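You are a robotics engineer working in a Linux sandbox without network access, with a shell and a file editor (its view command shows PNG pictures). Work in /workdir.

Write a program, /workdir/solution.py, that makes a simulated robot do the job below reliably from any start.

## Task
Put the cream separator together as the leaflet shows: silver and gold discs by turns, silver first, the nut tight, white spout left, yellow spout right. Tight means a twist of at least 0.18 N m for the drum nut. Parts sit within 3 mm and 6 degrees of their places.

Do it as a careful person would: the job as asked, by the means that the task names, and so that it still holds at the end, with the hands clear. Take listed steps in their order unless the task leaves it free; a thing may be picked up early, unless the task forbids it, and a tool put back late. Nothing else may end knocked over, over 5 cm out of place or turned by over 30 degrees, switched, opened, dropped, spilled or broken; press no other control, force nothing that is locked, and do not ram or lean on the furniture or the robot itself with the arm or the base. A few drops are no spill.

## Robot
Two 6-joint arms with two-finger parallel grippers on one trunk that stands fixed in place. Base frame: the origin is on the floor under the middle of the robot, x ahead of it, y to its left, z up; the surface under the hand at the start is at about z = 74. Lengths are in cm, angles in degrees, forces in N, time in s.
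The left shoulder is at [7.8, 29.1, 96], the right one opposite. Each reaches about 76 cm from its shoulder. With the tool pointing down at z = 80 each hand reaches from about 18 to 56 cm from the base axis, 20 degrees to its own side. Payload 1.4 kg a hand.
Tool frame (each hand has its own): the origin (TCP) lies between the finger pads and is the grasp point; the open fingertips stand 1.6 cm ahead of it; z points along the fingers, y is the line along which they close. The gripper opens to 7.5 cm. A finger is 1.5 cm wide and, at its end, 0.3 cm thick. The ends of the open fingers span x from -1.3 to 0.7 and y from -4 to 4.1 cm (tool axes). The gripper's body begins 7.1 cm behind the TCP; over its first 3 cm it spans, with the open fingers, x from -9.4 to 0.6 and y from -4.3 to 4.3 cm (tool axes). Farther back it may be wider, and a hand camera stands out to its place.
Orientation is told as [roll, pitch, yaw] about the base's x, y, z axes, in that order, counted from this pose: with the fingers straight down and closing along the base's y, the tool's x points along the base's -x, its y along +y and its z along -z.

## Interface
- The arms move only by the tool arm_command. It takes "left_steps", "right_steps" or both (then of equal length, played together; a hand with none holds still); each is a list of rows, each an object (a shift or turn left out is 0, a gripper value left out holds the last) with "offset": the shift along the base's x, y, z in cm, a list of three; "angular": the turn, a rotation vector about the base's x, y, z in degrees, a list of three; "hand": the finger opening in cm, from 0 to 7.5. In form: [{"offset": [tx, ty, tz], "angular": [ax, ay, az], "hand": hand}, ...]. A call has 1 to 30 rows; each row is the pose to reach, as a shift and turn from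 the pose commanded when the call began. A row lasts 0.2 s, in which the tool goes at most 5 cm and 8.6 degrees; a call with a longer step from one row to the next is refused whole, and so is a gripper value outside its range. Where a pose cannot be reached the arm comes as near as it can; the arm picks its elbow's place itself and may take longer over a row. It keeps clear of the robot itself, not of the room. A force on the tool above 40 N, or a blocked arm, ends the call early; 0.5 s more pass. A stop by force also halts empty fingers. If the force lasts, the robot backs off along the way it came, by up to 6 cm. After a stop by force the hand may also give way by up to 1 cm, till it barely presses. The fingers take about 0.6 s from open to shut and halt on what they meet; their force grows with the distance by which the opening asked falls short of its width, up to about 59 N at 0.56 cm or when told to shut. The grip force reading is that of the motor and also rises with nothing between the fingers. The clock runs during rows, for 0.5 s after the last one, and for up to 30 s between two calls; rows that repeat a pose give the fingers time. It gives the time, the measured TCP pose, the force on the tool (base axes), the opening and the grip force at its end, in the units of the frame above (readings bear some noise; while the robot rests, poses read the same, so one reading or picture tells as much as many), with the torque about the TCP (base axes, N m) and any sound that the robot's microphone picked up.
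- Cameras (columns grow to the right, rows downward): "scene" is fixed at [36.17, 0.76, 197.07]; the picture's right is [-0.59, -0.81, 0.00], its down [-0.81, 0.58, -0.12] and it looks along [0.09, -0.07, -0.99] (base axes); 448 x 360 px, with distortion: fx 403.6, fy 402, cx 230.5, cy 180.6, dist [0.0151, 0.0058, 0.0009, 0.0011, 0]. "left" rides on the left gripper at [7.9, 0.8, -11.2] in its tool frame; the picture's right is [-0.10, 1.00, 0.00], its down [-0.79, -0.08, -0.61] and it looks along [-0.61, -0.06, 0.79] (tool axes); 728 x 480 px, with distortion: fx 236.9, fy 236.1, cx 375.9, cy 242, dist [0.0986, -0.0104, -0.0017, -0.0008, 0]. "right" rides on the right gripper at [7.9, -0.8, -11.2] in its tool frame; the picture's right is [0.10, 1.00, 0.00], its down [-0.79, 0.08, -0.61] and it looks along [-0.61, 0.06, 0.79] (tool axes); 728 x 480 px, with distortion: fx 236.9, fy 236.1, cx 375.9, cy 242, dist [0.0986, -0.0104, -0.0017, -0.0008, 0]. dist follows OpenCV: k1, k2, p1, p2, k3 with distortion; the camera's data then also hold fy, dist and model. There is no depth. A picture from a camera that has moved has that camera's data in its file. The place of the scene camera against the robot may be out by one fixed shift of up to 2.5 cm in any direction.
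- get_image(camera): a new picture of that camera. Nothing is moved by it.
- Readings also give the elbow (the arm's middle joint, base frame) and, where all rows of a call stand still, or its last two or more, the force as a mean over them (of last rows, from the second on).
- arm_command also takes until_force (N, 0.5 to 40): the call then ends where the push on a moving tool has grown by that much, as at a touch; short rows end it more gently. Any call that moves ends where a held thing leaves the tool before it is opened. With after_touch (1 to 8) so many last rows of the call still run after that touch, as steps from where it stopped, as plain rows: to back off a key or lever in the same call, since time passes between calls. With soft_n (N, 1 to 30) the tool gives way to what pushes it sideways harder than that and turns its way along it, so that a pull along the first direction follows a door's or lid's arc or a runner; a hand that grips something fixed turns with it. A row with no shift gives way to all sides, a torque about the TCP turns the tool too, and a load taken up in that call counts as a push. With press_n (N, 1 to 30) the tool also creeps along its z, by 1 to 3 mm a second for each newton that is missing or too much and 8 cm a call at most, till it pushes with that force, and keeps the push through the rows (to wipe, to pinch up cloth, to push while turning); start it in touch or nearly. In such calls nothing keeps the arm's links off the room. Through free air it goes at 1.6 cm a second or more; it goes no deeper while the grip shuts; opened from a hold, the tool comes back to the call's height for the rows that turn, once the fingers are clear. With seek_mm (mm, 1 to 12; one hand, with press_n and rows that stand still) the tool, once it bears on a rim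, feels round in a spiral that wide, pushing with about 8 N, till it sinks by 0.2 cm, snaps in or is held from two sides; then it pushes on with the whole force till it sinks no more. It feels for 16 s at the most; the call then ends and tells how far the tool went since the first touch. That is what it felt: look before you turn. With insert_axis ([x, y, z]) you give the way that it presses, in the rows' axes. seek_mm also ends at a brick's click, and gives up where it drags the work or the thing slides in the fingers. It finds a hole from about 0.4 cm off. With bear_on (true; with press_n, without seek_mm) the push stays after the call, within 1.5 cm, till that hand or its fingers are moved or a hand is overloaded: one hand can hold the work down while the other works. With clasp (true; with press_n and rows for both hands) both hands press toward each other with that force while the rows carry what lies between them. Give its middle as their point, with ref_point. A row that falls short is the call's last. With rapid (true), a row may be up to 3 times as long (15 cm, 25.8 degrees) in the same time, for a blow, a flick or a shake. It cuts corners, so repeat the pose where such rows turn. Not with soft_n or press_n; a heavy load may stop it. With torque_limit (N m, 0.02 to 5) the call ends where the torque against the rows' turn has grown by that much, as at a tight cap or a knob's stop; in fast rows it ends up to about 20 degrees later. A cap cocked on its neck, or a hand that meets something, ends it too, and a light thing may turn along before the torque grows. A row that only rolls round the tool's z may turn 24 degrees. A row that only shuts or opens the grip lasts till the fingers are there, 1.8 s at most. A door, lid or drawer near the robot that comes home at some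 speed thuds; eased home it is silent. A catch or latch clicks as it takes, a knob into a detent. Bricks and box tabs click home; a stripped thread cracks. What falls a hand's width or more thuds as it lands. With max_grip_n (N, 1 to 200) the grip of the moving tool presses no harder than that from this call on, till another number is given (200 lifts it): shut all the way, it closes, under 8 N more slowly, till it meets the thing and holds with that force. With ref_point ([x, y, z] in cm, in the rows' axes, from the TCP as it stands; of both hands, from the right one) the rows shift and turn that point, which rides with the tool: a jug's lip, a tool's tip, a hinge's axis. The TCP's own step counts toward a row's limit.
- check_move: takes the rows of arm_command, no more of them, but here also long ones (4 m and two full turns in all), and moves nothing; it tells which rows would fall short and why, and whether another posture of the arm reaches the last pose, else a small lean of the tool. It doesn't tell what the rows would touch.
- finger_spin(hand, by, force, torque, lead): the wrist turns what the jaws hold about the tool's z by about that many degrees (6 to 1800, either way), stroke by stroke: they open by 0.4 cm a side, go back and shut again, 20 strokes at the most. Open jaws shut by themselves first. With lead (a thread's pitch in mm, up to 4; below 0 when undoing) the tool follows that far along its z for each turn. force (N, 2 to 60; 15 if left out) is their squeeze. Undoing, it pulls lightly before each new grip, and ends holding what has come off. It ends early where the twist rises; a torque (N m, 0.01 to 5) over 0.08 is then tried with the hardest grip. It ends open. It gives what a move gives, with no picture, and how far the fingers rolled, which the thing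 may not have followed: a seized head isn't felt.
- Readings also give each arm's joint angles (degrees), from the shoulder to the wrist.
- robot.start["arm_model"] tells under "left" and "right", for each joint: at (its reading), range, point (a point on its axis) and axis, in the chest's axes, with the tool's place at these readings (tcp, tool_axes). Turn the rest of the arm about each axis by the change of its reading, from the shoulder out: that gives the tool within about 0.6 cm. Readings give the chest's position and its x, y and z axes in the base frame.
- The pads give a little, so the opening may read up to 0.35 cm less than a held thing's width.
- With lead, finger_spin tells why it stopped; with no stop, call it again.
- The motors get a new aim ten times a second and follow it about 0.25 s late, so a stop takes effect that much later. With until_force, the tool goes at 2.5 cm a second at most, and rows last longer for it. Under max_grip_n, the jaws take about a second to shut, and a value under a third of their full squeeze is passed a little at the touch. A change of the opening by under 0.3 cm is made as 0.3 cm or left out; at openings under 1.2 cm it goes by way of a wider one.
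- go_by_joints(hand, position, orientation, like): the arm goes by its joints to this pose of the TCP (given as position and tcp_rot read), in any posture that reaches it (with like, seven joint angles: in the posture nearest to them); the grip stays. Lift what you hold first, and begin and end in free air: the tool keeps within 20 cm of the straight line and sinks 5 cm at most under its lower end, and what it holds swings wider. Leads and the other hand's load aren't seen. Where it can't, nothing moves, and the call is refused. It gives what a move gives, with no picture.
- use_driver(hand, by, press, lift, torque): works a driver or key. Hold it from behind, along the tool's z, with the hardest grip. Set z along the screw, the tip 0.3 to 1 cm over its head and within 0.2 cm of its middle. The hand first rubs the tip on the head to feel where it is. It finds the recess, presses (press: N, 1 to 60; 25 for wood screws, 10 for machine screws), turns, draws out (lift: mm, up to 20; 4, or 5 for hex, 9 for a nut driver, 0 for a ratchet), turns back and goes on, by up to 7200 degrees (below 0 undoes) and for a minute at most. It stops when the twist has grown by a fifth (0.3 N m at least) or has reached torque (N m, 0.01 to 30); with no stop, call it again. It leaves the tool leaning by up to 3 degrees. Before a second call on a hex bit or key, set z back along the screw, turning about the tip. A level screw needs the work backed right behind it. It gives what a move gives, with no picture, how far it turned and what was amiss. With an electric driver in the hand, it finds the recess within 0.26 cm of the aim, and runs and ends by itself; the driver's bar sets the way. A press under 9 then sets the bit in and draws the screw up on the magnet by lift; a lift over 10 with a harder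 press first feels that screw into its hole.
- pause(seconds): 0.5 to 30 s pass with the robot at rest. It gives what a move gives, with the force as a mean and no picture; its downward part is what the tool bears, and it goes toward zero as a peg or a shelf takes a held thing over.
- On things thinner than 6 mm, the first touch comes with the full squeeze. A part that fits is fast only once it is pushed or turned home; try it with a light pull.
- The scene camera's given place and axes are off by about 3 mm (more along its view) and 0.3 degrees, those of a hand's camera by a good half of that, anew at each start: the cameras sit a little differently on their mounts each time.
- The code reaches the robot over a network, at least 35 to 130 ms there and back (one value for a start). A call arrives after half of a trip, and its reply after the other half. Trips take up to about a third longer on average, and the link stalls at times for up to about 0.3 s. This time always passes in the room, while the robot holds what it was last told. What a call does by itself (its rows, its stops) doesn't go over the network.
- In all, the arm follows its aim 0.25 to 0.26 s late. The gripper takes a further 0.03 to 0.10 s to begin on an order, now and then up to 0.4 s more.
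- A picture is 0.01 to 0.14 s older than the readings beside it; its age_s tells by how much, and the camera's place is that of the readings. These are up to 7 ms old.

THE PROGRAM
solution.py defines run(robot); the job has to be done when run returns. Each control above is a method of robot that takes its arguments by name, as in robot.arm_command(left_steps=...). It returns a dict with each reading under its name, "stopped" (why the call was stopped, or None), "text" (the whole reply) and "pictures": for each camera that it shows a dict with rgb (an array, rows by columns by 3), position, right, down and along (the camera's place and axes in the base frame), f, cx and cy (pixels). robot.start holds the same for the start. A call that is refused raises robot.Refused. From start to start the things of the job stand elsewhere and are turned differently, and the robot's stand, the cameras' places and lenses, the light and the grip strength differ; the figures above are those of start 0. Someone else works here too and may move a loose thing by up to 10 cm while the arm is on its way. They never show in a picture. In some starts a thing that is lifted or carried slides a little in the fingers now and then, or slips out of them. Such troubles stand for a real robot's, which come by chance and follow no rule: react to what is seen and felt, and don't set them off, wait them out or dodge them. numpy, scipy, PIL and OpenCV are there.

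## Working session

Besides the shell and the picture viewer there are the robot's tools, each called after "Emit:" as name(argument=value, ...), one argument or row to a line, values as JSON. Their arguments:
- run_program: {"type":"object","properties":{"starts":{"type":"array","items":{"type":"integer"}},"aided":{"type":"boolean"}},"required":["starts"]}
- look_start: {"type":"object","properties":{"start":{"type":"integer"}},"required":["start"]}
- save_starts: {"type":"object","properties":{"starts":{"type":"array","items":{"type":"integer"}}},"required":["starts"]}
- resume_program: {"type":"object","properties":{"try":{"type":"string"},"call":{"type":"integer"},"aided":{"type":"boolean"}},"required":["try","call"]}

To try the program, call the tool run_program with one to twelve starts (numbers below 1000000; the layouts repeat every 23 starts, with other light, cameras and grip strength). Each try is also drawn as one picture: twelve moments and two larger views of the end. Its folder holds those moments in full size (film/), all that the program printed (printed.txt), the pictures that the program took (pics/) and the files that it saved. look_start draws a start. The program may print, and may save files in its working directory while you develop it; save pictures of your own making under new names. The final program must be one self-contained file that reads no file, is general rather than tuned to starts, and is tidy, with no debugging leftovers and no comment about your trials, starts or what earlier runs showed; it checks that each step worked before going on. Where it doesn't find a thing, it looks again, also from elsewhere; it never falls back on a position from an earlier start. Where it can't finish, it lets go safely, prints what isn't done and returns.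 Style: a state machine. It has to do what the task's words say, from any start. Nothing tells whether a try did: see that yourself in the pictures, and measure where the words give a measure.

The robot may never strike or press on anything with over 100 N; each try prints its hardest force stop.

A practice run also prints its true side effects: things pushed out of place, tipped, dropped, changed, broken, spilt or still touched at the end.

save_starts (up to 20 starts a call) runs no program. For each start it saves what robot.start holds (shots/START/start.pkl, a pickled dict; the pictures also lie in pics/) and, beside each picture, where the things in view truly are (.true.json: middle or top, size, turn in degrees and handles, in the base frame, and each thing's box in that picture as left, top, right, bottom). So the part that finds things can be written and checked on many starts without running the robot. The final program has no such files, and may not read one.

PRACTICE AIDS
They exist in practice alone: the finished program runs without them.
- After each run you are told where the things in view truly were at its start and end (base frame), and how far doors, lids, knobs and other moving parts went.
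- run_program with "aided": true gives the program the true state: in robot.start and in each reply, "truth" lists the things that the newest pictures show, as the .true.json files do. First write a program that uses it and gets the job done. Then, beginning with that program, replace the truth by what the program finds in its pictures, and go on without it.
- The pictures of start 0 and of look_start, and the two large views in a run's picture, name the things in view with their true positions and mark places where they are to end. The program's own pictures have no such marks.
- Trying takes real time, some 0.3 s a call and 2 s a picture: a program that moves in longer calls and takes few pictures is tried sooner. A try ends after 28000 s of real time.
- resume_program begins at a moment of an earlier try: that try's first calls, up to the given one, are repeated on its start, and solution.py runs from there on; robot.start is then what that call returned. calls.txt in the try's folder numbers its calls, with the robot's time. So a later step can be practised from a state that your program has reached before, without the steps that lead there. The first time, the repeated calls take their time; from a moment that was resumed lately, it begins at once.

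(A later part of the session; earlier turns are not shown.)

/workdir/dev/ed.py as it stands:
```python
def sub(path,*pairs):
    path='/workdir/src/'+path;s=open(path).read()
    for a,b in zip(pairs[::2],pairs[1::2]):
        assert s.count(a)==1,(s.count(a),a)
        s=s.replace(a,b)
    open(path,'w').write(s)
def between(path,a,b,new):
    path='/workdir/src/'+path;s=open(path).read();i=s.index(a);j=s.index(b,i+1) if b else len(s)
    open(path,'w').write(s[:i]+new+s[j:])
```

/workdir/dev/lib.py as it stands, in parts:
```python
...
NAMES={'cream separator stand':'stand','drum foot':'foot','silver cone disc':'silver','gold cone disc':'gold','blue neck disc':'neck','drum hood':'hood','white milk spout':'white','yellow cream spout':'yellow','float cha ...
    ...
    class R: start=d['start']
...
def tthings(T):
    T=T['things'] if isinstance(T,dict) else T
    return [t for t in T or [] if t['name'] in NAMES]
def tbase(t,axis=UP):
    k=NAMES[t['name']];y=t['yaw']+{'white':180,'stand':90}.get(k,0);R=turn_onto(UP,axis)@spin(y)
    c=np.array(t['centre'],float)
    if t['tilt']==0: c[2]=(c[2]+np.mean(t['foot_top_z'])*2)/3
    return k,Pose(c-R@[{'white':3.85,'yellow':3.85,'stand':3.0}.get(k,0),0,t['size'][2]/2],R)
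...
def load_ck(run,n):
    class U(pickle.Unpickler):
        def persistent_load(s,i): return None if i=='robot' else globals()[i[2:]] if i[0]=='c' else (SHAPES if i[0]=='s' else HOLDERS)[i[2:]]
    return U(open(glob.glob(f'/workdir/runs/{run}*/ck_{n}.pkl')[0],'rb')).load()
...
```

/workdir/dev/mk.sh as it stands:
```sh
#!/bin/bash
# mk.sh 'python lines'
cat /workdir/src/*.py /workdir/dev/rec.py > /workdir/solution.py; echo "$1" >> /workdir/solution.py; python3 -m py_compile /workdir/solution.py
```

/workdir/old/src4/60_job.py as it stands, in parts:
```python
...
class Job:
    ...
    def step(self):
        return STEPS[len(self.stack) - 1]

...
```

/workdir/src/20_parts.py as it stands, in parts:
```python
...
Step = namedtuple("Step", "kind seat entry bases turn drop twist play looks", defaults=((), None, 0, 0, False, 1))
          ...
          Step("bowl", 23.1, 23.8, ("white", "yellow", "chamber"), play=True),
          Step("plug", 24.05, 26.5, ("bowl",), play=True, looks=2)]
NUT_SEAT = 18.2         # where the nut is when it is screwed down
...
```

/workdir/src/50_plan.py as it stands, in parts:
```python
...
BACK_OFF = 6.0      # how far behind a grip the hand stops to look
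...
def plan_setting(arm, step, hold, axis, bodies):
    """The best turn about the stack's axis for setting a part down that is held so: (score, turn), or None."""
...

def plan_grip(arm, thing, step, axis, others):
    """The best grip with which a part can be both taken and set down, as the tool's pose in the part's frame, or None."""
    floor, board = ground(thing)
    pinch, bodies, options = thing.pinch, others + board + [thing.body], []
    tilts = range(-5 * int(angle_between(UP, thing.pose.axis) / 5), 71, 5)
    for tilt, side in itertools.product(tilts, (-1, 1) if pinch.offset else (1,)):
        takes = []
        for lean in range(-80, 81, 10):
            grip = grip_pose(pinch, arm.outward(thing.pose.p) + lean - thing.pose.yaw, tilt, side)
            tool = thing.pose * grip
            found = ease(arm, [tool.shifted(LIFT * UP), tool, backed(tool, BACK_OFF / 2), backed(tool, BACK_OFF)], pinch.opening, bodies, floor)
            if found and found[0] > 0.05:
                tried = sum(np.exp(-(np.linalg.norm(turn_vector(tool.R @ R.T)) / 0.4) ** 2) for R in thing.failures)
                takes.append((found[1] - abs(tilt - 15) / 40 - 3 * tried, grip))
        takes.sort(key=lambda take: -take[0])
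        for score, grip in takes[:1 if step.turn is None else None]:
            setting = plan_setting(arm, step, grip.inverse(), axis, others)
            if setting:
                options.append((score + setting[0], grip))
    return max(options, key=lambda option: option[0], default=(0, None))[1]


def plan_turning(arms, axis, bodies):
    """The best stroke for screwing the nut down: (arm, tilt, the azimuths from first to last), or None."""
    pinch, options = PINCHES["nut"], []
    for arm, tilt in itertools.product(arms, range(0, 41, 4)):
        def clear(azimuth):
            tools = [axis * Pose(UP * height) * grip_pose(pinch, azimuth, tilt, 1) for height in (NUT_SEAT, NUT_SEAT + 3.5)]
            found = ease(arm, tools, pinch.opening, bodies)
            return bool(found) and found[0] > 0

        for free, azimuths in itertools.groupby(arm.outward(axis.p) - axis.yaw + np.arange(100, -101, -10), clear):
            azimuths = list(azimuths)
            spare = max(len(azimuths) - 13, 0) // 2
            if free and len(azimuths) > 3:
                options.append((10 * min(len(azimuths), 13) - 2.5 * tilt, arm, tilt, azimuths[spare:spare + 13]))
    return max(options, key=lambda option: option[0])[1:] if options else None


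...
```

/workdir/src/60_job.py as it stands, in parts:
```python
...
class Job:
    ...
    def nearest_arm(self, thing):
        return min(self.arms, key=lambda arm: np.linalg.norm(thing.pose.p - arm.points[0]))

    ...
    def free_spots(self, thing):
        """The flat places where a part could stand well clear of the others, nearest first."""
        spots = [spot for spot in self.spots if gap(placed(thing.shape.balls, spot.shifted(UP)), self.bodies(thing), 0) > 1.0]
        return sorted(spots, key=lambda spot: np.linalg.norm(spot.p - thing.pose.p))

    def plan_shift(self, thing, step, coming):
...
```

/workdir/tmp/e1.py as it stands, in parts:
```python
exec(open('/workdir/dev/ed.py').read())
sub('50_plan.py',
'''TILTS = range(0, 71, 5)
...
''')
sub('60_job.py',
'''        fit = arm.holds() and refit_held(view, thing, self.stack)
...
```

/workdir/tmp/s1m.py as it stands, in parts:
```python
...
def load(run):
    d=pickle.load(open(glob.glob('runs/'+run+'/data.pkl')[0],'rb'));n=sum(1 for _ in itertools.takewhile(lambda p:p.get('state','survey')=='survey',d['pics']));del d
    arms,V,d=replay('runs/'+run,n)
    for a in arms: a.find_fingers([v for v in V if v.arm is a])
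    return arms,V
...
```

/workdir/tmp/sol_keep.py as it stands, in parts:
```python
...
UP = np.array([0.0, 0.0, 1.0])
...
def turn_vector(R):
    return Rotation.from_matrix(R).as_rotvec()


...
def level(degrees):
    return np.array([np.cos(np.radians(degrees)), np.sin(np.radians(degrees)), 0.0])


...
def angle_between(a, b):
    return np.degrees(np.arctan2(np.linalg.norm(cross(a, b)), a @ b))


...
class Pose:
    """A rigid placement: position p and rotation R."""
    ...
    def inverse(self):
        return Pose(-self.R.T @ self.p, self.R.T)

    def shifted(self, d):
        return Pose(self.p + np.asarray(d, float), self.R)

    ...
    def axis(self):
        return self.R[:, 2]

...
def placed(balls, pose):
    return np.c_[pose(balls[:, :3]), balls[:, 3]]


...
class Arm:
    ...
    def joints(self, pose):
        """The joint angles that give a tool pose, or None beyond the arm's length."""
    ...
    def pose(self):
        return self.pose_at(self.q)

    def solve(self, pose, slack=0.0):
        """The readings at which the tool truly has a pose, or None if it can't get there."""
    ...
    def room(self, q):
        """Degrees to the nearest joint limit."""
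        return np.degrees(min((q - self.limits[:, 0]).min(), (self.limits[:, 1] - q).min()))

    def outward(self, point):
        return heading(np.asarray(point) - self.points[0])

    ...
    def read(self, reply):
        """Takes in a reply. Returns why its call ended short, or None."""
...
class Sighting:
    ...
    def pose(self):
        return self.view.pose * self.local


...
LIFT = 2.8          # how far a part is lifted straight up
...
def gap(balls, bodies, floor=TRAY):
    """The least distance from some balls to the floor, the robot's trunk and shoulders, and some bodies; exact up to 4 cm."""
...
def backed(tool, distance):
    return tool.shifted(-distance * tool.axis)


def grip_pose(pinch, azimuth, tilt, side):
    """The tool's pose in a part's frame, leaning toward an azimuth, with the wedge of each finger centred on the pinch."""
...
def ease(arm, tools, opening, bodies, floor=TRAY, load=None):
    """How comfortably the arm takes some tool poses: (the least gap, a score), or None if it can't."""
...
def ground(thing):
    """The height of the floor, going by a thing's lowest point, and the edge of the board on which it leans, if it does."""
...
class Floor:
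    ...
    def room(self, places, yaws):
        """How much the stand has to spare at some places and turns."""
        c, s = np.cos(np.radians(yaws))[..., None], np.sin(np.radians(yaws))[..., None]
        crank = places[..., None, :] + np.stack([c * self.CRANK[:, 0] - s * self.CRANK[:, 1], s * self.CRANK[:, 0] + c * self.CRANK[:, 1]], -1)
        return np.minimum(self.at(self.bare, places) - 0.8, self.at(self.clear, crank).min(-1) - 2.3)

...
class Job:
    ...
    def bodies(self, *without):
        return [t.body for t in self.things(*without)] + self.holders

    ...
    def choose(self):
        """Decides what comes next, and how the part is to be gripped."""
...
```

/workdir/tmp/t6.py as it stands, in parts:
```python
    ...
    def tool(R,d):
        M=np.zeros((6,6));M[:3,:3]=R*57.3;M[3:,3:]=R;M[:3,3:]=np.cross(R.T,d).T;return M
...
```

Emit:
run_program(
  starts=[12],
)

```text
start 12: the program ran to its end; ended at 16 s after 134 calls; force stops 0; side effects: none; picture: runs/045_start12/film.png
truly, at the start (base frame, cm): cream separator stand middle [53.9, -6.2, 79.9], turned -118.0 degrees; drum foot middle [36.7, 12.4, 79.6], turned -151.0 degrees; silver cone disc middle [45.8, 36.5, 76.9], turned -86.0 degrees; gold cone disc middle [36.6, 44.7, 76.9], turned -86.0 degrees; silver cone disc middle [63.8, 18.3, 76.9], turned -86.0 degrees; gold cone disc middle [54.5, 37.1, 76.9], turned -86.0 degrees; silver cone disc middle [54.0, 45.8, 76.9], turned -86.0 degrees; gold cone disc middle [46.4, 27.9, 76.9], turned -86.0 degrees; silver cone disc middle [63.2, 27.3, 76.9], turned -86.0 degrees; gold cone disc middle [45.3, 45.2, 76.9], turned -86.0 degrees; silver cone disc middle [55.0, 28.4, 76.9], turned -86.0 degrees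; blue neck disc middle [32.7, 24.9, 76.1], turned -171.0 degrees; drum hood middle [52.8, 17.6, 78.4], turned -86.0 degrees; white milk spout middle [39.5, -50.3, 77.6], turned -90.0 degrees; yellow cream spout middle [51.5, -33.5, 77.1], turned -90.0 degrees; float chamber middle [69.9, -28.0, 76.8], turned 174.0 degrees
truly, at the end (base frame, cm): cream separator stand middle [53.9, -6.2, 79.9], turned -118.0 degrees; drum foot middle [36.7, 12.4, 79.6], turned -151.0 degrees; silver cone disc middle [45.8, 36.5, 76.9], turned -86.0 degrees; gold cone disc middle [36.6, 44.7, 76.9], turned -86.0 degrees; silver cone disc middle [63.8, 18.3, 76.9], turned -86.0 degrees; gold cone disc middle [54.5, 37.1, 76.9], turned -86.0 degrees; silver cone disc middle [54.0, 45.8, 76.9], turned -86.0 degrees; gold cone disc middle [46.4, 27.9, 76.9], turned -86.0 degrees; silver cone disc middle [63.2, 27.3, 76.9], turned -86.0 degrees; gold cone disc middle [45.3, 45.2, 76.9], turned -86.0 degrees; silver cone disc middle [55.0, 28.4, 76.9], turned -86.0 degrees; blue neck disc middle [32.7, 24.9, 76.1], turned -171.0 degrees; drum hood middle [52.8, 17.6, 78.4], turned -86.0 degrees; white milk spout middle [39.5, -50.3, 77.6], turned -90.0 degrees; yellow cream spout middle [51.5, -33.5, 77.1], turned -90.0 degrees; float chamber middle [69.9, -28.0, 76.8], turned 174.0 degrees
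134 0
```

```bash
cd /workdir; for f in runs/03*/solution.py runs/04[0-3]*/solution.py; do echo $f $(grep -o "\[[0-9]*, 5\], \[3, 3\]" $f); done | awk '{print $1,$2}' | uniq -f1; ls -la --time-style=full-iso old | tail -8; grep -l "out of reach" runs/*/printed.txt runs/*/log.txt 2>/dev/null; grep -h "out of reach" runs/*/printed.txt | cut -c1-300 | head
```

```text
runs/030_start0/solution.py [20,
runs/041_start15/solution.py [44,
drwxr-xr-x  8 agent agent 4096 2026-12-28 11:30:01.732901297 +0000 .
drwxr-xr-x 12 agent agent 4096 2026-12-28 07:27:09.084286647 +0000 ..
drwxr-xr-x  2 agent agent 4096 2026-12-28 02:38:02.906715740 +0000 src1
drwxr-xr-x  2 agent agent 4096 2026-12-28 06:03:50.969454886 +0000 src4
drwxr-xr-x  2 agent agent 4096 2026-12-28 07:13:50.921160073 +0000 src5
drwxr-xr-x  2 agent agent 4096 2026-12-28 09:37:22.411956717 +0000 src6
drwxr-xr-x  2 agent agent 4096 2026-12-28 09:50:07.173462857 +0000 src7
drwxr-xr-x  2 agent agent 4096 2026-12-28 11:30:01.736354879 +0000 src8
runs/005_start0/printed.txt
([45, 25, 100], [0, 0, 0]) t 3.8 [40.07, 21.77, 100.58] [0.4, -1.2, 0.5] F [-1.2, 0.7, -0.9] T [0.03, -0.02, -0.02] w 7.5 0.0 q [12.3, 27.5, 0.0, 64.2, 87.2, 90.7, 12.8]  {'left hand out of reach, approached as far as the arm can': 'row 5 (row 5: joint 4 at its end (1 is at the shoulder); short by 3
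([55, 30, 98], [0, 0, 0]) t 4.6 [40.87, 22.28, 100.29] [0.4, -1.1, 0.4] F [-1.9, 1.3, -0.9] T [-0.01, -0.03, 0.01] w 7.5 0.0 q [11.3, 29.4, 0.0, 62.0, 87.6, 90.7, 11.7]  {'left hand out of reach, approached as far as the arm can': 'row 1 (row 1: joint 4 at its end (1 is at the shoulder); short by 2.
([55, 30, 92], [0, 10, 0]) t 5.5 [41.67, 22.88, 99.65] [0.4, -0.5, 0.3] F [-2.4, 0.9, -0.6] T [0.01, 0.02, 0.03] w 7.5 0.1 q [10.2, 31.6, 0.0, 60.3, 87.7, 90.5, 10.5]  {'left hand out of reach, approached as far as the arm can': 'row 1 (row 1: joint 4 at its end (1 is at the shoulder); short by 1.9 
([53, 14, 88], [0, 0, -20]) t 16.1 [49.56, 14.34, 89.02] [0.4, -1.1, -20.2] F [-0.9, -0.2, 0.9] T [-0.03, -0.02, 0.03] w 7.5 0.0 q [19.9, 62.9, 0.0, 29.2, 86.8, 90.4, -0.2]  {'left hand out of reach, approached as far as the arm can': 'row 3 (row 3: joint 4 at its end (1 is at the shoulder); short b
([54, 14, 92], [0, 15, -20]) t 17.1 [49.13, 14.54, 88.79] [0.4, 0.2, -20.4] F [0.5, -0.3, 0.5] T [-0.01, 0.02, 0.05] w 7.5 0.1 q [19.9, 63.1, 0.0, 29.6, 87.5, 90.4, -0.4]  {'left hand out of reach, approached as far as the arm can': 'row 1 (row 1: joint 4 at its end (1 is at the shoulder); short by 
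([55, -5, 95], [0, 0, -35]) t 18.0 [49.26, 14.28, 88.83] [0.4, -0.1, -20.6] F [0.2, -0.8, 0.8] T [-0.01, -0.02, 0.03] w 7.5 0.1 q [20.2, 63.7, 0.0, 28.2, 88.0, 90.4, -0.4]  {'left hand out of reach, approached as far as the arm can': 'row 1 (row 1: joint 4 at its end (1 is at the shoulder); short by
([56, -7, 90], [0, 0, -35]) t 18.9 [49.28, 14.01, 88.81] [0.4, -0.3, -20.9] F [-2.5, 0.8, -1.1] T [-0.02, -0.03, 0.02] w 7.5 0.0 q [20.5, 64.4, 0.0, 26.9, 88.4, 90.4, -0.4]  {'left hand out of reach, approached as far as the arm can': 'row 1 (row 1: joint 4 at its end (1 is at the shoulder); short b
([57, -8, 92], [0, 15, -35]) t 19.7 [49.2, 13.79, 88.83] [0.4, -0.3, -21.2] F [-1.1, 0.4, 0.2] T [-0.01, -0.01, 0.01] w 7.5 0.1 q [20.7, 64.4, 0.0, 26.9, 88.5, 90.4, -0.4]  {'left hand out of reach, approached as far as the arm can': 'row 1 (row 1: joint 4 at its end (1 is at the shoulder); short by
([45, -35, 100], [0, 0, 0]) t 26.0 [41.96, -35.28, 99.84] [-0.1, -1.1, 1.0] F [-1.8, 0.5, -1.8] T [-0.03, -0.02, 0.02] w 7.5 0.1 q [-7.4, 31.0, 0.0, 60.7, 87.3, 90.0, -8.3]  {'right hand out of reach, approached as far as the arm can': 'row 5 (row 5: joint 4 at its end (1 is at the shoulder); short 
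([52, -28, 92], [0, 0, 0]) t 27.5 [47.55, -30.85, 95.17] [0.2, 0.1, 0.7] F [-0.8, 0.0, -1.5] T [0.01, 0.06, 0.02] w 7.5 0.0 q [-1.1, 47.0, 0.0, 44.9, 88.2, 89.8, -1.7]  {'right hand out of reach, approached as far as the arm can': 'row 4 (row 4: joint 4 at its end (1 is at the shoulder); short by 2.
```

```bash
cd /workdir; ls runs | sed -n '/^03[5-9]/p;/^040/p' | tr '\n' ' '; for r in runs/038* runs/039* runs/040*; do echo == $r; cut -c1-220 $r/printed.txt | tail -8; done; diff runs/040_start13/solution.py runs/041_start15/solution.py | head -150 | cut -c1-200
```

```text
035_start13 035_start15 035_start3 035_start4 035_start6 035_start7 036_start13 037_start13 038_start13 039_start13 040_start13 == runs/038_start13
[49.29 24.22 72.23 52.09 92.47  0.93] [ 36.24  -6.18 101.71] [ 1.  -0.1 -0.9]
[49.31 24.21 71.88 52.05 92.48  0.94] [-0.1 -0.5 -0.9]
calls 13 pics 6 cpu 0
== runs/039_start13
4 0 [ 6.2  70.76 18.5  63.52 90.63  3.56] [ 6.25 67.32 24.71 60.9  90.71  3.55] [ 1.5  0.  -0.6]
12 4 [22.66 49.57 43.51 55.24 91.26  2.69] [22.66 49.57 43.51 55.24 91.26  2.69] [-2.5  1.7 -1.2]
25 4 [49.64 24.1  73.38 52.56 92.77  0.99] [49.64 24.1  73.38 52.56 92.77  0.99] [-0.6  1.3 -0.8]
25 12 [49.07 23.77 72.34 51.72 92.17  0.9 ] [49.13 23.77 72.09 51.58 93.06  0.27] [ 0.9 -1.9  0.2]
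25 18 [48.99 23.95 71.75 51.82 92.18  0.75] [49.13 23.77 72.09 51.58 93.06  0.27] [ 1.3 -1.   0.6]
calls 25 pics 6 cpu 0
== runs/040_start13
33 stopped in row 4 (left hand): the arm was blocked; the comma
calls 97 pics 44 cpu 1
614c614,616
< MARGINS = np.radians([[5, 5], [5, 5], [20, 5], [3, 3], [12, 12], [4, 4]])
---
> MARGINS = np.radians([[5, 5], [5, 5], [44, 5], [3, 3], [12, 12], [4, 4]])
> BORNE = np.array([[10], [8], [5], [8]]) * (np.arange(6) <= [[1], [2], [3], [5]])    # N of each link that each joint bears
> DRIFT = np.radians(1.0)     # how far a joint's error can follow the posture in one row
632a635,639
> def jacobian(tool, points, axes):
>     """The tool's shift and turn per turn of each joint."""
>     return np.vstack([np.cross(axes, tool.p - points).T, axes.T])
> 
> 
695c702,703
<     def weight_torques(self, q):
---
>     @staticmethod
>     def weight_torques(tool, points, axes):
697,700c705,712
<         tool, points, axes = self.chain(q)
<         masses = ((1, 10, (points[1] + points[2]) / 2), (2, 8, (points[2] + points[3]) / 2), (3, 5, points[4]),
<                   (5, 8, tool((-4.4, 0, -9))))
<         return sum((np.arange(6) <= last) * np.cross(points - centre, axes)[:, 2] * -weight / 100 for last, weight, centre in masses)
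---
>         centres = np.array([(points[1] + points[2]) / 2, (points[2] + points[3]) / 2, points[4], tool((-4.4, 0, -9))])
>         levers = centres[:, None] - points
>         return (BORNE * (levers[..., 0] * axes[:, 1] - levers[..., 1] * axes[:, 0])).sum(0) / 100
> 
>     def errors(self, q):
>         """How far the joints truly are from some readings: by their zeros, their flex and a shift of the tool."""
>         chain = self.chain(q)
>         return self.offsets + self.flex * self.weight_torques(*chain) + np.linalg.solve(jacobian(*chain), np.r_[self.shift, 0, 0, 0])
703,705c715
<         """The same as it truly lies at some readings."""
<         tool, points, axes = self.chain(q + self.offsets + self.flex * self.weight_torques(q))
<         return tool.shifted(self.shift), points + self.shift, axes
---
>         return self.chain(q + self.errors(q))
716,720c726,732
<         true = self.joints(pose.shifted(-self.shift))
<         if true is None:
<             return None
<         q = true - self.offsets
<         q = q - self.flex * self.weight_torques(q)
---
>         true = q = self.joints(pose)
>         for _ in range(8):
>             if true is None or self.room(q) < -20:
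>                 return None
>             q, last = true - self.errors(np.clip(q, *(self.limits + [-0.05, 0.05]).T)), q
>             if abs(q - last).max() < 0.002:
>                 break
783c795,796
<         poses = [self.chain(q)[0] for q in np.linspace(a, b, 2 + int(abs(b - a).max() / 0.15))]
---
>         samples = np.linspace(a, b, 2 + int(abs(b - a).max() / 0.15))
>         poses, drift = [self.chain(q)[0] for q in samples], abs(np.diff([self.errors(q) for q in samples], axis=0)).max()
786c799
<         return list(np.linspace(a, b, int(np.ceil((len(poses) - 1) * longest / stride + 1e-6)) + 1)[1:])
---
>         return list(np.linspace(a, b, int(np.ceil((len(poses) - 1) * max(longest / stride, drift / DRIFT) + 1e-6)) + 1)[1:])
794c807
<             torques = np.c_[np.cross(axes, tool.p - points), axes] @ pull
---
>             torques = pull @ jacobian(tool, points, axes)
956,957c969,970
<     by_joint = np.vstack([np.cross(axes, pose.p - points).T, axes.T])
<     return pose, np.hstack([by_joint, by_joint * arm.weight_torques(q), np.eye(6)[:, :3], of_camera * np.kron(np.eye(2), tool.R)])
---
>     by_joint = jacobian(pose, points, axes)
>     return pose, np.hstack([by_joint, by_joint * arm.weight_torques(*arm.chain(q)), np.eye(6)[:, :3], of_camera * np.kron(np.eye(2), tool.R)])
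1323,1328c1336,1341
<     "left": [((33, 20, 100), 5, 0, 0), ((29, 40, 99), 0, 0, 0), ((38, 42, 96), 10, 0, 50), ((48, 40, 96), 25, 0, 0),
<              ((52, 26, 93), 30, 0, -35), ((42, 26, 93), 5, 0, -60), ((50, 14, 94), 30, 0, 25), ((38, 2, 98), 20, 0, 0),
<              ((42, -4, 97), 40, 15, -25)],
<     "right": [((32, -24, 100), 5, 0, 0), ((33, -46, 98), 5, 0, 0), ((44, -52, 96), 25, 0, -45), ((54, -48, 96), 35, 0, 0),
<               ((58, -32, 92), 35, 0, 35), ((46, -30, 94), 10, 0, 60), ((50, -14, 96), 30, 0, -25), ((38, -8, 100), 15, 0, 0),
<               ((42, 0, 97), 40, -15, 25)],
---
>     "left": [((32, -6, 93), 5, 0, 60), ((42, -1, 93), 10, 30, 60), ((45, 11, 93), 5, -10, 90), ((50, 30, 93), 0, 20, 70),
>              ((45, 29, 93), 0, 0, 50), ((32, 18, 93), 5, 10, 20), ((34, 29, 93), 0, 30, -20), ((42, 30, 93), -5, 30, -50),
>              ((52, -5, 94), 25, 10, -120), ((51, 11, 93), 5, 0, -110), ((52, 42, 93), 10, 20, -120), ((47, 37, 93), -5, -40, -70)],
>     "right": [((34, -50, 94), 0, 10, 20), ((35, -43, 95), 5, 30, -10), ((52, -50, 94), 20, -30, -40), ((57, -28, 94), 15, 0, -100),
>               ((55, -39, 94), 10, -40, -70), ((55, -31, 94), 5, 0, -110), ((51, -21, 93), 0, -30, -80), ((55, -49, 95), 35, -20, 100),
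>               ((57, -58, 96), 30, 0, 110), ((50, -60, 94), 15, 20, 90), ((54, -39, 93), 5, 20, 90), ((49, -15, 93), 10, 10, 40)],
1329a1343
> UNKNOWN = Shape([(0, 0, 0), (75, 0, 0), (75, 13, 0), (0, 13, 0)]), Pose((55, 0, TABLE))    # where parts may be, before any is seen
1387c1401
<         return [t.body for t in self.things(*without)] + self.holders
---
>         return [t.body for t in self.things(*without)] + self.holders if self.things() else [UNKNOWN]
2067c2081
< RESUME=("035_start13",38)
---
> 
2069,2087c2083,2088
<     a=job.left
<     def post(j3,j1=6,pitch=168,j6=0,lift=-8): return np.radians([j1,52-0.5*(j3-22)-lift,j3,pitch-(52-0.5*(j3-22)-lift)-j3,90,j6])
<     def shots(tag,n):
<         for i in range(n):
<             if i: a.read(job.robot.pause(seconds=0.5))
<             a.look();REC.pics[-1]['tag']=(tag,i)
<     def go(q,stride):
<         r=a.send(a.steps(a.sent,q,stride))
<         if r: print(len(REC.pics),r[:60])
<     def probe():
<         job.travel(a,post(70));a.read(job.robot.pause(seconds=2));shots('70',1)
<         for lo in (45,35,28,22):
<             go(post(lo),3);shots('70>%d'%lo,4);a.read(job.robot.pause(seconds=4));shots('rest',1)
<             go(post(70),3);shots('%d>70'%lo,4);a.read(job.robot.pause(seconds=4))
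<         go(post(45),3);a.read(job.robot.pause(seconds=3))
<         go(post(45,j6=70),4);shots('roll',2);go(post(45,j6=-70),4);shots('roll',2)
<         go(post(45,j1=40),4);a.read(job.robot.pause(seconds=2));shots('j1',1);go(post(45),4);shots('j1back',2)
<         return None
<     job.state=probe
---
>     def survey():
>         job.park(job.right)
>         for arm in job.arms:
>             if arm.opening < 7.3: arm.grip(7.5)
>             list(job.overview(arm))
>     job.state=survey
```

```bash
cd /workdir; export OMP_NUM_THREADS=1 OPENBLAS_NUM_THREADS=1; cat > tmp/g3.py <<'E'
exec(open('/workdir/dev/lib.py').read())
j=load_ck('043_start12',776);t=[t for t in j.loose if t.kind=='bowl'][0];arm=j.right
print(arm.shift,np.degrees(arm.offsets))
floor,board=ground(t);bodies=j.bodies(t)+board+[t.body]
for tip in (6.6,7.1):
 pinch=t.pinch._replace(tip=tip)
 for side in (-1,1):
  print(tip,side)
  for tilt in range(50,81,5):
    row=[]
    for lean in np.arange(0,81,10)*side:
        grip=grip_pose(pinch,arm.outward(t.pose.p)+lean-t.pose.yaw,tilt,side);tool=t.pose*grip
        f=ease(arm,[tool.shifted(LIFT*UP),tool,backed(tool,3),backed(tool,6)],pinch.opening,bodies,floor)
        q=arm.joints(tool)
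        row.append('%5.2f'%f[0] if f else '(%3.0f)'%arm.room(q) if q is not None else '  .  ')
    print('%3d'%tilt,*row)
E
python tmp/g3.py
```

```text
[ 0.38 -0.28  0.09] [ 0.16 -0.09 -0.02  0.92  0.49  3.48]
6.6 -1
 50   .     .     .     .     .     .     .     .     .  
 55   .     .     .     .     .     .     .     .     .  
 60   .     .     .     .     .     .     .     .     .  
 65   .   (-28) (-11) ( -9) (-17)   .     .     .     .  
 70   .   ( -9)  0.35  0.35 ( -5) (-24)   .     .     .  
 75 (-24) ( -4) -0.03 -0.03 -0.03 (-10)   .     .     .  
 80   .   (-10) -0.58 -0.58 -0.58 ( -8)   .     .     .  
6.6 1
 50   .     .     .     .     .     .     .     .     .  
 55   .     .     .     .     .     .     .     .     .  
 60   .     .     .     .     .     .     .     .     .  
 65   .     .   (-14) (-11) (-19)   .     .     .     .  
 70   .   (-12) ( -3)  0.35 ( -5) (-27)   .     .     .  
 75   .   ( -6) -0.03 -0.03 -0.03 (-11)   .     .     .  
 80   .   (-12) -0.58 -0.58 -0.58 ( -9)   .     .     .  
7.1 -1
 50   .     .     .     .     .     .     .     .     .  
 55   .     .     .     .     .     .     .     .     .  
 60   .     .     .     .     .     .     .     .     .  
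 65   .   (-15) ( -6) ( -5) (-12)   .     .     .     .  
 70 (-19) ( -2)  0.57  0.57  0.57 (-17)   .     .     .  
 75 ( -8)  0.22  0.22  0.21  0.21 ( -5)   .     .     .  
 80 ( -8) -0.27 -0.27 -0.27 -0.27 -0.27   .     .     .  
7.1 1
 50   .     .     .     .     .     .     .     .     .  
 55   .     .     .     .     .     .     .     .     .  
 60   .     .     .     .     .     .     .     .     .  
 65   .   (-19) ( -8) ( -6) (-13)   .     .     .     .  
 70 (-25) ( -4)  0.57  0.57  0.57 (-18)   .     .     .  
 75 (-11)  0.21  0.21  0.21  0.22 ( -6)   .     .     .  
 80 (-11) -0.27 -0.28 -0.28 -0.28 -0.28   .     .     .  
```

```bash
cd /workdir; export OMP_NUM_THREADS=1 OPENBLAS_NUM_THREADS=1; cp -r src old/src9; cat > tmp/e.py <<'E'
exec(open('/workdir/dev/ed.py').read())
between('50_plan.py','def plan_grip(','def plan_turning','''def plan_grip(arm, thing, step, axis, others, shallower=0.0):
    """The best grip with which a part can be both taken and set down, as the tool's pose in the part's frame, or None.

    A part that is only to be put aside may be taken by the very top of its rim, which lets the hand reach farther."""
    floor, board = ground(thing)
    pinch, bodies, options = thing.pinch._replace(tip=thing.pinch.tip + shallower), others + board + [thing.body], []
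    tilts = range(-5 * int(angle_between(UP, thing.pose.axis) / 5), 76, 5)
    for tilt, side in itertools.product(tilts, (-1, 1) if pinch.offset else (1,)):
        takes = []
        for lean in range(-80, 81, 10):
            grip = grip_pose(pinch, arm.outward(thing.pose.p) + lean - thing.pose.yaw, tilt, side)
            tool = thing.pose * grip
            found = ease(arm, [tool.shifted(LIFT * UP), tool, backed(tool, BACK_OFF / 2), backed(tool, BACK_OFF)], pinch.opening, bodies, floor)
            if found and found[0] > 0.05:
                tried = sum(np.exp(-(np.linalg.norm(turn_vector(tool.R @ R.T)) / 0.4) ** 2) for R in thing.failures)
                takes.append((found[1] - abs(tilt - 15) / 40 - 3 * tried, grip))
        takes.sort(key=lambda take: -take[0])
        for score, grip in takes[:1 if step.turn is None else None]:
            setting = plan_setting(arm, step, grip.inverse(), axis, others)
            if setting:
                options.append((score + setting[0], grip))
    if not options and not step.bases and pinch.offset and pinch.level - pinch.tip > 1.4:
        return plan_grip(arm, thing, step, axis, others, shallower + 0.5)
    return max(options, key=lambda option: option[0], default=(0, None))[1]


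''')
sub('20_parts.py','Step("plug", 24.05, 26.5, ("bowl",), play=True, looks=2)]','Step("plug", 24.05, 28.0, ("bowl",), drop=1.2, looks=2)]')
E
python tmp/e.py; cat > tmp/g2.py <<'E'
exec(open('/workdir/dev/lib.py').read())
j=load_ck('043_start12',776);t=[t for t in j.loose if t.kind=='bowl'][0];t.failures=[];P=t.pose
for d,flat in ((0,0),(1,0),(2,0),(0,1),(2,1),(3,1),(4,1)):
    t.pose=(Pose([*P.p[:2],74]) if flat else P).shifted(d*level(j.right.outward(P.p)))
    t0=time.time()
    try: j.choose();arm,thing,grip=j.plan;print(d,flat,'%.1fs'%(time.time()-t0),arm.hand,j.step.bases,j.axis.p,angle_between(-UP,grip.axis),grip.p,np.degrees(arm.solve(thing.pose*grip)))
    except Trouble as e: print(d,flat,e,time.time()-t0);j.lost=[];j.loose.append(t)
E
python tmp/g2.py
```

```text
0 0 3.2s right () [ 69.64 -28.18  74.47] 70.0 [-7.46 -2.59  7.66] [-19.22  71.62  47.72  -3.76 107.95   0.42]
1 0 3.3s right () [ 69.64 -28.18  74.47] 75.0 [-7.53 -2.28  8.05] [-18.88  71.56  51.13 -12.33 108.54  -1.12]
2 0 the bowl can't be gripped where it was seen 16.717448711395264
0 1 1.8s right ('white', 'yellow', 'chamber') [36.71 -8.56 74.01] 65.0 [-4.63 -6.56  6.77] [-18.32  70.33  55.17  -9.23 115.68   9.77]
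2 1 3.2s right () [ 69.64 -28.18  74.47] 70.0 [-4.64 -6.55  7.16] [-17.85  75.07  48.82 -13.01 117.16   7.52]
3 1 3.3s right () [ 69.64 -28.18  74.47] 70.0 [-5.19 -5.95  7.66] [-17.44  75.47  46.76 -11.26 117.53   7.69]
4 1 3.3s right () [ 69.64 -28.18  74.47] 75.0 [-4.34 -6.56  8.05] [-19.69  77.64  46.46 -20.24 106.64   1.26]
```

```bash
cd /workdir; export OMP_NUM_THREADS=1 OPENBLAS_NUM_THREADS=1; cat > tmp/e.py <<'E'
exec(open('/workdir/dev/ed.py').read())
sub('60_job.py','''        """The flat places where a part could stand well clear of the others, nearest first."""
        spots = [spot for spot in self.spots if gap(placed(thing.shape.balls, spot.shifted(UP)), self.bodies(thing), 0) > 1.0]
        return sorted(spots, key=lambda spot: np.linalg.norm(spot.p - thing.pose.p))
''','''        """The flat places where a part could stand well clear of the others; first those that are near and in easy reach."""
        spots = [spot for spot in self.spots if gap(placed(thing.shape.balls, spot.shifted(UP)), self.bodies(thing), 0) > 1.0]
        shoulder = self.nearest_arm(thing).points[0]
        return sorted(spots, key=lambda spot: np.linalg.norm(spot.p - thing.pose.p) + 2 * max(np.linalg.norm(spot.p - shoulder), 50))
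''')
E
python tmp/e.py; python tmp/g2.py | head -3; dev/mk.sh ''
```

```text
0 0 4.7s right () [ 51.29 -29.82  74.76] 70.0 [-7.46 -2.59  7.66] [-19.22  71.62  47.72  -3.76 107.95   0.42]
1 0 4.7s right () [ 51.29 -29.82  74.76] 75.0 [-7.53 -2.28  8.05] [-18.88  71.56  51.13 -12.33 108.54  -1.12]
2 0 the bowl can't be gripped where it was seen 18.002893209457397
```

Emit:
run_program(
  starts=[35,23,47,48,28,52],
  aided=true,
)

```text
start 35: the program ran to its end; ended at 1558 s after 906 calls; force stops 0; side effects: none; picture: runs/046_start35/film.png
truly, at the start (base frame, cm): cream separator stand middle [53.9, -6.2, 79.9], turned -118.0 degrees; drum foot middle [36.7, 12.4, 79.6], turned -151.0 degrees; silver cone disc middle [45.8, 36.5, 76.9], turned -87.0 degrees; gold cone disc middle [36.6, 44.7, 76.9], turned -87.0 degrees; silver cone disc middle [63.8, 18.3, 76.9], turned -87.0 degrees; gold cone disc middle [54.5, 37.1, 76.9], turned -87.0 degrees; silver cone disc middle [54.0, 45.7, 76.9], turned -87.0 degrees; gold cone disc middle [46.4, 27.8, 76.9], turned -87.0 degrees; silver cone disc middle [63.2, 27.3, 76.9], turned -87.0 degrees; gold cone disc middle [45.3, 45.2, 76.9], turned -87.0 degrees; silver cone disc middle [55.1, 28.4, 76.9], turned -87.0 degrees; blue neck disc middle [32.7, 24.9, 76.1], turned -171.0 degrees; drum hood middle [52.8, 17.6, 78.4], turned -87.0 degrees; white milk spout middle [39.5, -50.3, 77.6], turned -90.0 degrees; yellow cream spout middle [51.5, -33.5, 77.1], turned -90.0 degrees; float chamber middle [69.8, -28.1, 76.8], turned 174.0 degrees
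truly, at the end (base frame, cm): cream separator stand middle [40.2, -8.7, 79.9], turned -87.0 degrees; drum foot middle [37.2, -8.8, 88.8], turned 178.0 degrees; drum hood middle [37.1, -8.9, 88.6], turned -129.0 degrees; white milk spout middle [37.0, -4.9, 87.8], turned -89.0 degrees; yellow cream spout middle [37.2, -12.7, 92.2], turned -88.0 degrees; float chamber middle [37.0, -8.8, 95.8], turned -152.0 degrees; milk tank middle [37.0, -8.8, 101.3], turned 1.0 degrees; milk stopper middle [36.9, -8.8, 103.5], turned -49.0 degrees; drum nut middle [37.2, -8.8, 92.9], turned -70.0 degrees; spout drying board middle [53.0, -42.2, 75.6], turned -90.0 degrees; disc drying board middle [50.0, 31.0, 76.1], turned -87.0 degrees
stand at [36.77 -8.63 74.22] 1.35 goal [37. -9.] strokes 6
tight 18 strokes, free 0.03, twist 0.44, h 18.20
The cream separator is put together.
calls 906 pics 188 cpu 158

start 23: the program ran to its end; ended at 1459 s after 902 calls; force stops 0; side effects: none; picture: runs/046_start23/film.png
truly, at the start (base frame, cm): cream separator stand middle [55.5, -7.3, 79.9], turned -55.0 degrees; drum foot middle [42.2, 14.5, 79.6], turned -104.0 degrees; silver cone disc middle [45.4, 33.7, 76.9], turned -89.0 degrees; gold cone disc middle [36.5, 42.2, 76.9], turned -89.0 degrees; silver cone disc middle [62.6, 14.8, 76.9], turned -89.0 degrees; gold cone disc middle [54.1, 33.9, 76.9], turned -89.0 degrees; silver cone disc middle [53.9, 42.6, 76.9], turned -89.0 degrees; gold cone disc middle [45.6, 25.0, 76.9], turned -89.0 degrees; silver cone disc middle [62.4, 23.8, 76.9], turned -89.0 degrees; gold cone disc middle [45.2, 42.4, 76.9], turned -89.0 degrees; silver cone disc middle [54.3, 25.2, 76.9], turned -89.0 degrees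; blue neck disc middle [31.0, 21.7, 76.0], turned -44.0 degrees; drum hood middle [53.1, 13.4, 78.4], turned 119.0 degrees; white milk spout middle [39.6, -48.8, 77.6], turned -90.0 degrees; yellow cream spout middle [51.7, -32.0, 77.1], turned -90.0 degrees; float chamber middle [70.2, -30.7, 76.8], turned -22.0 degrees
truly, at the end (base frame, cm): cream separator stand middle [41.0, -9.9, 79.9], turned -87.0 degrees; drum foot middle [38.0, -10.1, 88.8], turned 178.0 degrees; drum hood middle [38.0, -10.0, 88.6], turned 41.0 degrees; white milk spout middle [38.0, -6.3, 87.8], turned -89.0 degrees; yellow cream spout middle [38.2, -14.0, 92.2], turned -87.0 degrees; float chamber middle [38.0, -10.1, 95.8], turned 10.0 degrees; red float middle [38.0, -10.1, 96.1], turned -94.0 degrees; milk tank middle [38.0, -10.0, 101.3], turned 18.0 degrees; milk stopper middle [38.0, -10.0, 103.5], turned -47.0 degrees; drum nut middle [38.0, -10.1, 92.9], turned -164.0 degrees; spout drying board middle [53.2, -40.7, 75.6], turned -90.0 degrees; disc drying board middle [49.3, 28.0, 76.1], turned -89.0 degrees
stand at [37.92 -9.74 74.24] 1.68 goal [37.5 -8.5] strokes 3
pick: the fingers didn't get round the silver
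pick: the silver isn't where it was
refound silver [62.72 15.09 75.96] [ 0.02 -0.    1.  ] from [62.66 14.93 75.82]
pick: the hood isn't where it was
refound hood [45.31 20.35 74.81] [0.01 0.   1.  ] from [53.22 13.52 74.75]
tight 17 strokes, free 0.05, twist 0.39, h 18.20
The cream separator is put together.
calls 902 pics 193 cpu 160

start 47: the program ran to its end; ended at 1424 s after 867 calls; force stops 0; side effects: none; picture: runs/046_start47/film.png
truly, at the start (base frame, cm): cream separator stand middle [49.2, 3.2, 79.9], turned 27.0 degrees; drum foot middle [39.2, 22.6, 79.6], turned -35.0 degrees; silver cone disc middle [43.8, 43.9, 76.9], turned -90.0 degrees; gold cone disc middle [35.0, 52.6, 76.9], turned -90.0 degrees; silver cone disc middle [60.7, 24.7, 76.9], turned -90.0 degrees; gold cone disc middle [52.5, 44.0, 76.9], turned -90.0 degrees; silver cone disc middle [52.4, 52.7, 76.9], turned -90.0 degrees; gold cone disc middle [43.8, 35.2, 76.9], turned -90.0 degrees; silver cone disc middle [60.6, 33.7, 76.9], turned -90.0 degrees; gold cone disc middle [43.7, 52.6, 76.9], turned -90.0 degrees; silver cone disc middle [52.5, 35.3, 76.9], turned -90.0 degrees; blue neck disc middle [34.2, 36.8, 76.2], turned 56.0 degrees; drum hood middle [49.7, 24.6, 78.4], turned -90.0 degrees; white milk spout middle [35.8, -45.1, 77.6], turned 99.0 degrees; yellow cream spout middle [50.6, -22.3, 77.1], turned -90.0 degrees; float chamber middle [72.9, -22.4, 76.7], turned 9.0 degrees
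truly, at the end (base frame, cm): cream separator stand middle [40.4, -2.9, 79.9], turned -89.0 degrees; drum foot middle [37.4, -2.9, 88.8], turned -94.0 degrees; drum hood middle [37.4, -3.0, 88.6], turned -137.0 degrees; white milk spout middle [37.8, 0.9, 87.8], turned -94.0 degrees; yellow cream spout middle [37.5, -6.8, 92.2], turned -90.0 degrees; float chamber middle [37.5, -2.9, 95.8], turned 32.0 degrees; red float middle [37.6, -2.8, 96.1], turned 9.0 degrees; milk tank middle [37.5, -2.8, 101.3], turned 61.0 degrees; milk stopper middle [37.6, -2.6, 103.5], turned -52.0 degrees; drum nut middle [37.4, -2.9, 92.9], turned -57.0 degrees; disc drying board middle [47.6, 38.1, 76.1], turned -90.0 degrees; spout drying board middle [52.0, -31.0, 75.6], turned -90.0 degrees
stand at [37.25 -3.04 74.19] -0.33 goal [36.5 -2. ] strokes 3
pick: the foot isn't where it was
refound foot [40.16 28.59 74.93] [0.01 0.   1.  ] from [39.1  22.66 74.82]
tight 18 strokes, free 0.04, twist 0.45, h 18.20
The cream separator is put together.
calls 867 pics 188 cpu 156

start 48: the program ran to its end; ended at 1448 s after 893 calls; force stops 0; side effects: none; picture: runs/046_start48/film.png
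truly, at the start (base frame, cm): cream separator stand middle [57.7, -6.6, 79.9], turned -66.0 degrees; drum foot middle [39.2, 10.4, 79.6], turned -76.0 degrees; silver cone disc middle [46.4, 32.8, 76.9], turned -88.0 degrees; gold cone disc middle [37.4, 41.2, 76.9], turned -88.0 degrees; silver cone disc middle [63.8, 14.1, 76.9], turned -88.0 degrees; gold cone disc middle [55.1, 33.1, 76.9], turned -88.0 degrees; silver cone disc middle [54.8, 41.8, 76.9], turned -88.0 degrees; gold cone disc middle [46.7, 24.1, 76.9], turned -88.0 degrees; silver cone disc middle [63.5, 23.1, 76.9], turned -88.0 degrees; gold cone disc middle [46.1, 41.5, 76.9], turned -88.0 degrees; silver cone disc middle [55.4, 24.4, 76.9], turned -88.0 degrees; blue neck disc middle [36.4, 25.7, 76.2], turned -48.0 degrees; drum hood middle [51.6, 15.6, 78.4], turned -53.0 degrees; white milk spout middle [39.2, -53.1, 77.6], turned 22.0 degrees; yellow cream spout middle [51.8, -31.5, 77.1], turned -89.0 degrees; float chamber middle [69.9, -32.1, 76.8], turned -130.0 degrees
truly, at the end (base frame, cm): cream separator stand middle [40.8, -8.4, 79.9], turned -90.0 degrees; drum foot middle [37.8, -8.4, 88.8], turned -95.0 degrees; drum hood middle [37.8, -8.3, 88.6], turned -90.0 degrees; white milk spout middle [38.0, -4.4, 87.8], turned -92.0 degrees; yellow cream spout middle [37.7, -12.0, 92.2], turned -92.0 degrees; float chamber middle [37.8, -8.0, 95.8], turned -94.0 degrees; milk tank middle [37.8, -7.9, 101.3], turned -61.0 degrees; milk stopper middle [37.8, -7.9, 103.5], turned -52.0 degrees; drum nut middle [37.8, -8.4, 92.9], turned -165.0 degrees; spout drying board middle [53.4, -40.2, 75.6], turned -89.0 degrees; disc drying board middle [50.4, 27.1, 76.1], turned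 -88.0 degrees
stand at [37.76 -8.21 74.02] -2.47 goal [37. -9.] strokes 4
tight 17 strokes, free 0.05, twist 0.39, h 18.20
The cream separator is put together.
calls 893 pics 186 cpu 154

start 28: the program ran to its end; ended at 1445 s after 882 calls; force stops 0; side effects: none; picture: runs/046_start28/film.png
truly, at the start (base frame, cm): cream separator stand middle [55.8, -9.5, 79.9], turned -101.0 degrees; drum foot middle [35.2, 11.3, 79.6], turned -143.0 degrees; silver cone disc middle [45.1, 31.7, 76.9], turned -85.0 degrees; gold cone disc middle [35.7, 39.7, 76.9], turned -85.0 degrees; silver cone disc middle [63.4, 13.9, 76.9], turned -85.0 degrees; gold cone disc middle [53.7, 32.4, 76.9], turned -85.0 degrees; silver cone disc middle [53.0, 41.1, 76.9], turned -85.0 degrees; gold cone disc middle [45.8, 23.0, 76.9], turned -85.0 degrees; silver cone disc middle [62.7, 22.8, 76.9], turned -85.0 degrees; gold cone disc middle [44.4, 40.4, 76.9], turned -85.0 degrees; silver cone disc middle [54.5, 23.8, 76.9], turned -85.0 degrees; blue neck disc middle [37.1, 22.3, 76.2], turned -85.0 degrees; drum hood middle [50.6, 10.4, 78.4], turned -148.0 degrees; white milk spout middle [37.9, -54.7, 77.6], turned 99.0 degrees; yellow cream spout middle [50.5, -32.4, 77.1], turned -90.0 degrees; float chamber middle [66.7, -33.9, 76.8], turned 133.0 degrees
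truly, at the end (base frame, cm): cream separator stand middle [41.9, -9.0, 79.9], turned -92.0 degrees; drum foot middle [38.9, -9.0, 88.8], turned 173.0 degrees; drum hood middle [38.9, -9.0, 88.6], turned -174.0 degrees; white milk spout middle [39.0, -5.1, 87.8], turned -91.0 degrees; yellow cream spout middle [38.7, -12.8, 92.2], turned -91.0 degrees; float chamber middle [38.8, -9.0, 95.8], turned 171.0 degrees; red float middle [38.8, -8.9, 96.1], turned -140.0 degrees; milk tank middle [38.8, -9.0, 101.3], turned -157.0 degrees; milk stopper middle [38.9, -8.9, 103.5], turned -51.0 degrees; drum nut middle [38.9, -9.0, 92.9], turned 6.0 degrees; spout drying board middle [52.0, -41.0, 75.6], turned -90.0 degrees; disc drying board middle [49.3, 26.3, 76.1], turned -85.0 degrees
stand at [38.64 -8.69 74.17] -1.25 goal [37. -9.] strokes 5
tight 19 strokes, free 0.04, twist 0.49, h 18.20
The cream separator is put together.
calls 882 pics 185 cpu 148

start 52: the program ran to its end; ended at 1529 s after 904 calls; force stops 0; side effects: none; picture: runs/046_start52/film.png
truly, at the start (base frame, cm): cream separator stand middle [53.3, -6.6, 79.9], turned -19.0 degrees; drum foot middle [36.5, 11.4, 79.6], turned -117.0 degrees; silver cone disc middle [40.1, 33.4, 76.9], turned -88.0 degrees; gold cone disc middle [31.1, 41.8, 76.9], turned -88.0 degrees; silver cone disc middle [57.6, 14.8, 76.9], turned -88.0 degrees; gold cone disc middle [48.8, 33.8, 76.9], turned -88.0 degrees; silver cone disc middle [48.5, 42.5, 76.9], turned -88.0 degrees; gold cone disc middle [40.4, 24.7, 76.9], turned -88.0 degrees; silver cone disc middle [57.3, 23.8, 76.9], turned -88.0 degrees; gold cone disc middle [39.8, 42.1, 76.9], turned -88.0 degrees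; silver cone disc middle [49.1, 25.1, 76.9], turned -88.0 degrees; blue neck disc middle [26.0, 20.7, 76.0], turned 32.0 degrees; drum hood middle [46.4, 13.3, 78.4], turned -102.0 degrees; white milk spout middle [34.6, -49.1, 77.6], turned -89.0 degrees; yellow cream spout middle [46.3, -32.0, 77.1], turned -89.0 degrees; float chamber middle [67.0, -29.5, 76.8], turned 163.0 degrees
truly, at the end (base frame, cm): cream separator stand middle [38.1, -9.5, 79.9], turned -91.0 degrees; drum foot middle [35.1, -9.4, 88.8], turned 174.0 degrees; drum hood middle [35.0, -9.4, 88.6], turned -135.0 degrees; white milk spout middle [35.0, -5.5, 87.8], turned -90.0 degrees; yellow cream spout middle [35.1, -13.1, 92.2], turned -89.0 degrees; float chamber middle [35.0, -9.4, 95.8], turned -163.0 degrees; red float middle [35.1, -9.3, 96.1], turned -167.0 degrees; milk tank middle [35.1, -9.4, 101.3], turned 0.0 degrees; milk stopper middle [35.1, -9.4, 103.5], turned -32.0 degrees; drum nut middle [35.1, -9.4, 92.9], turned 176.0 degrees; spout drying board middle [47.9, -40.7, 75.6], turned -89.0 degrees; disc drying board middle [44.1, 27.8, 76.1], turned -88.0 degrees
stand at [34.77 -9.43 74.05] -0.67 goal [34. -9.] strokes 5
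tight 17 strokes, free 0.04, twist 0.42, h 18.20
MISSED bowl 0
The cream separator is put together.
calls 904 pics 190 cpu 156
```

```bash
cd /workdir; export OMP_NUM_THREADS=1 OPENBLAS_NUM_THREADS=1; cat > tmp/b3.py <<'E'
exec(open('/workdir/dev/lib.py').read())
# offsets of the upper parts' axes from the stand's axis, and turns, whenever they change
for f in sorted(sum([glob.glob('runs/%s*/data.pkl'%r) for r in sys.argv[1:]],[])):
    d=pickle.load(open(f,'rb'));print(f);last=None;T={}
    for p in d['pics']:
        T|={NAMES[t['name']]:t for t in tthings(p['truth'])}
        if p.get('n',0)<14: continue
        ax=np.array(T['nut']['centre'][:2]);o=[]
        for k in('white','yellow','chamber','float','bowl','plug'):
            if k in T:
                P=tbase(T[k])[1];e=P.p[:2]-ax
                if np.hypot(*e)<3: o.append('%s(%.1f %.1f z%.1f%s)'%(k[:2],*e,P.p[2]-74,' %d'%(T[k]['yaw']-T['stand']['yaw']) if k in('white','yellow') else ''))
        s=' '.join(o)
        if s!=last: print(p['call'],p['state'][:6],p['held'] and p['held'][0],s)
        last=s
E
python tmp/b3.py 046_start47 046_start48
```

```text
runs/046_start47/data.pklTraceback (most recent call last):
  File "/workdir/tmp/b3.py", line 8, in <module>
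    ax=np.array(T['nut']['centre'][:2]);o=[]
                ~^^^^^^^
KeyError: 'nut'
```

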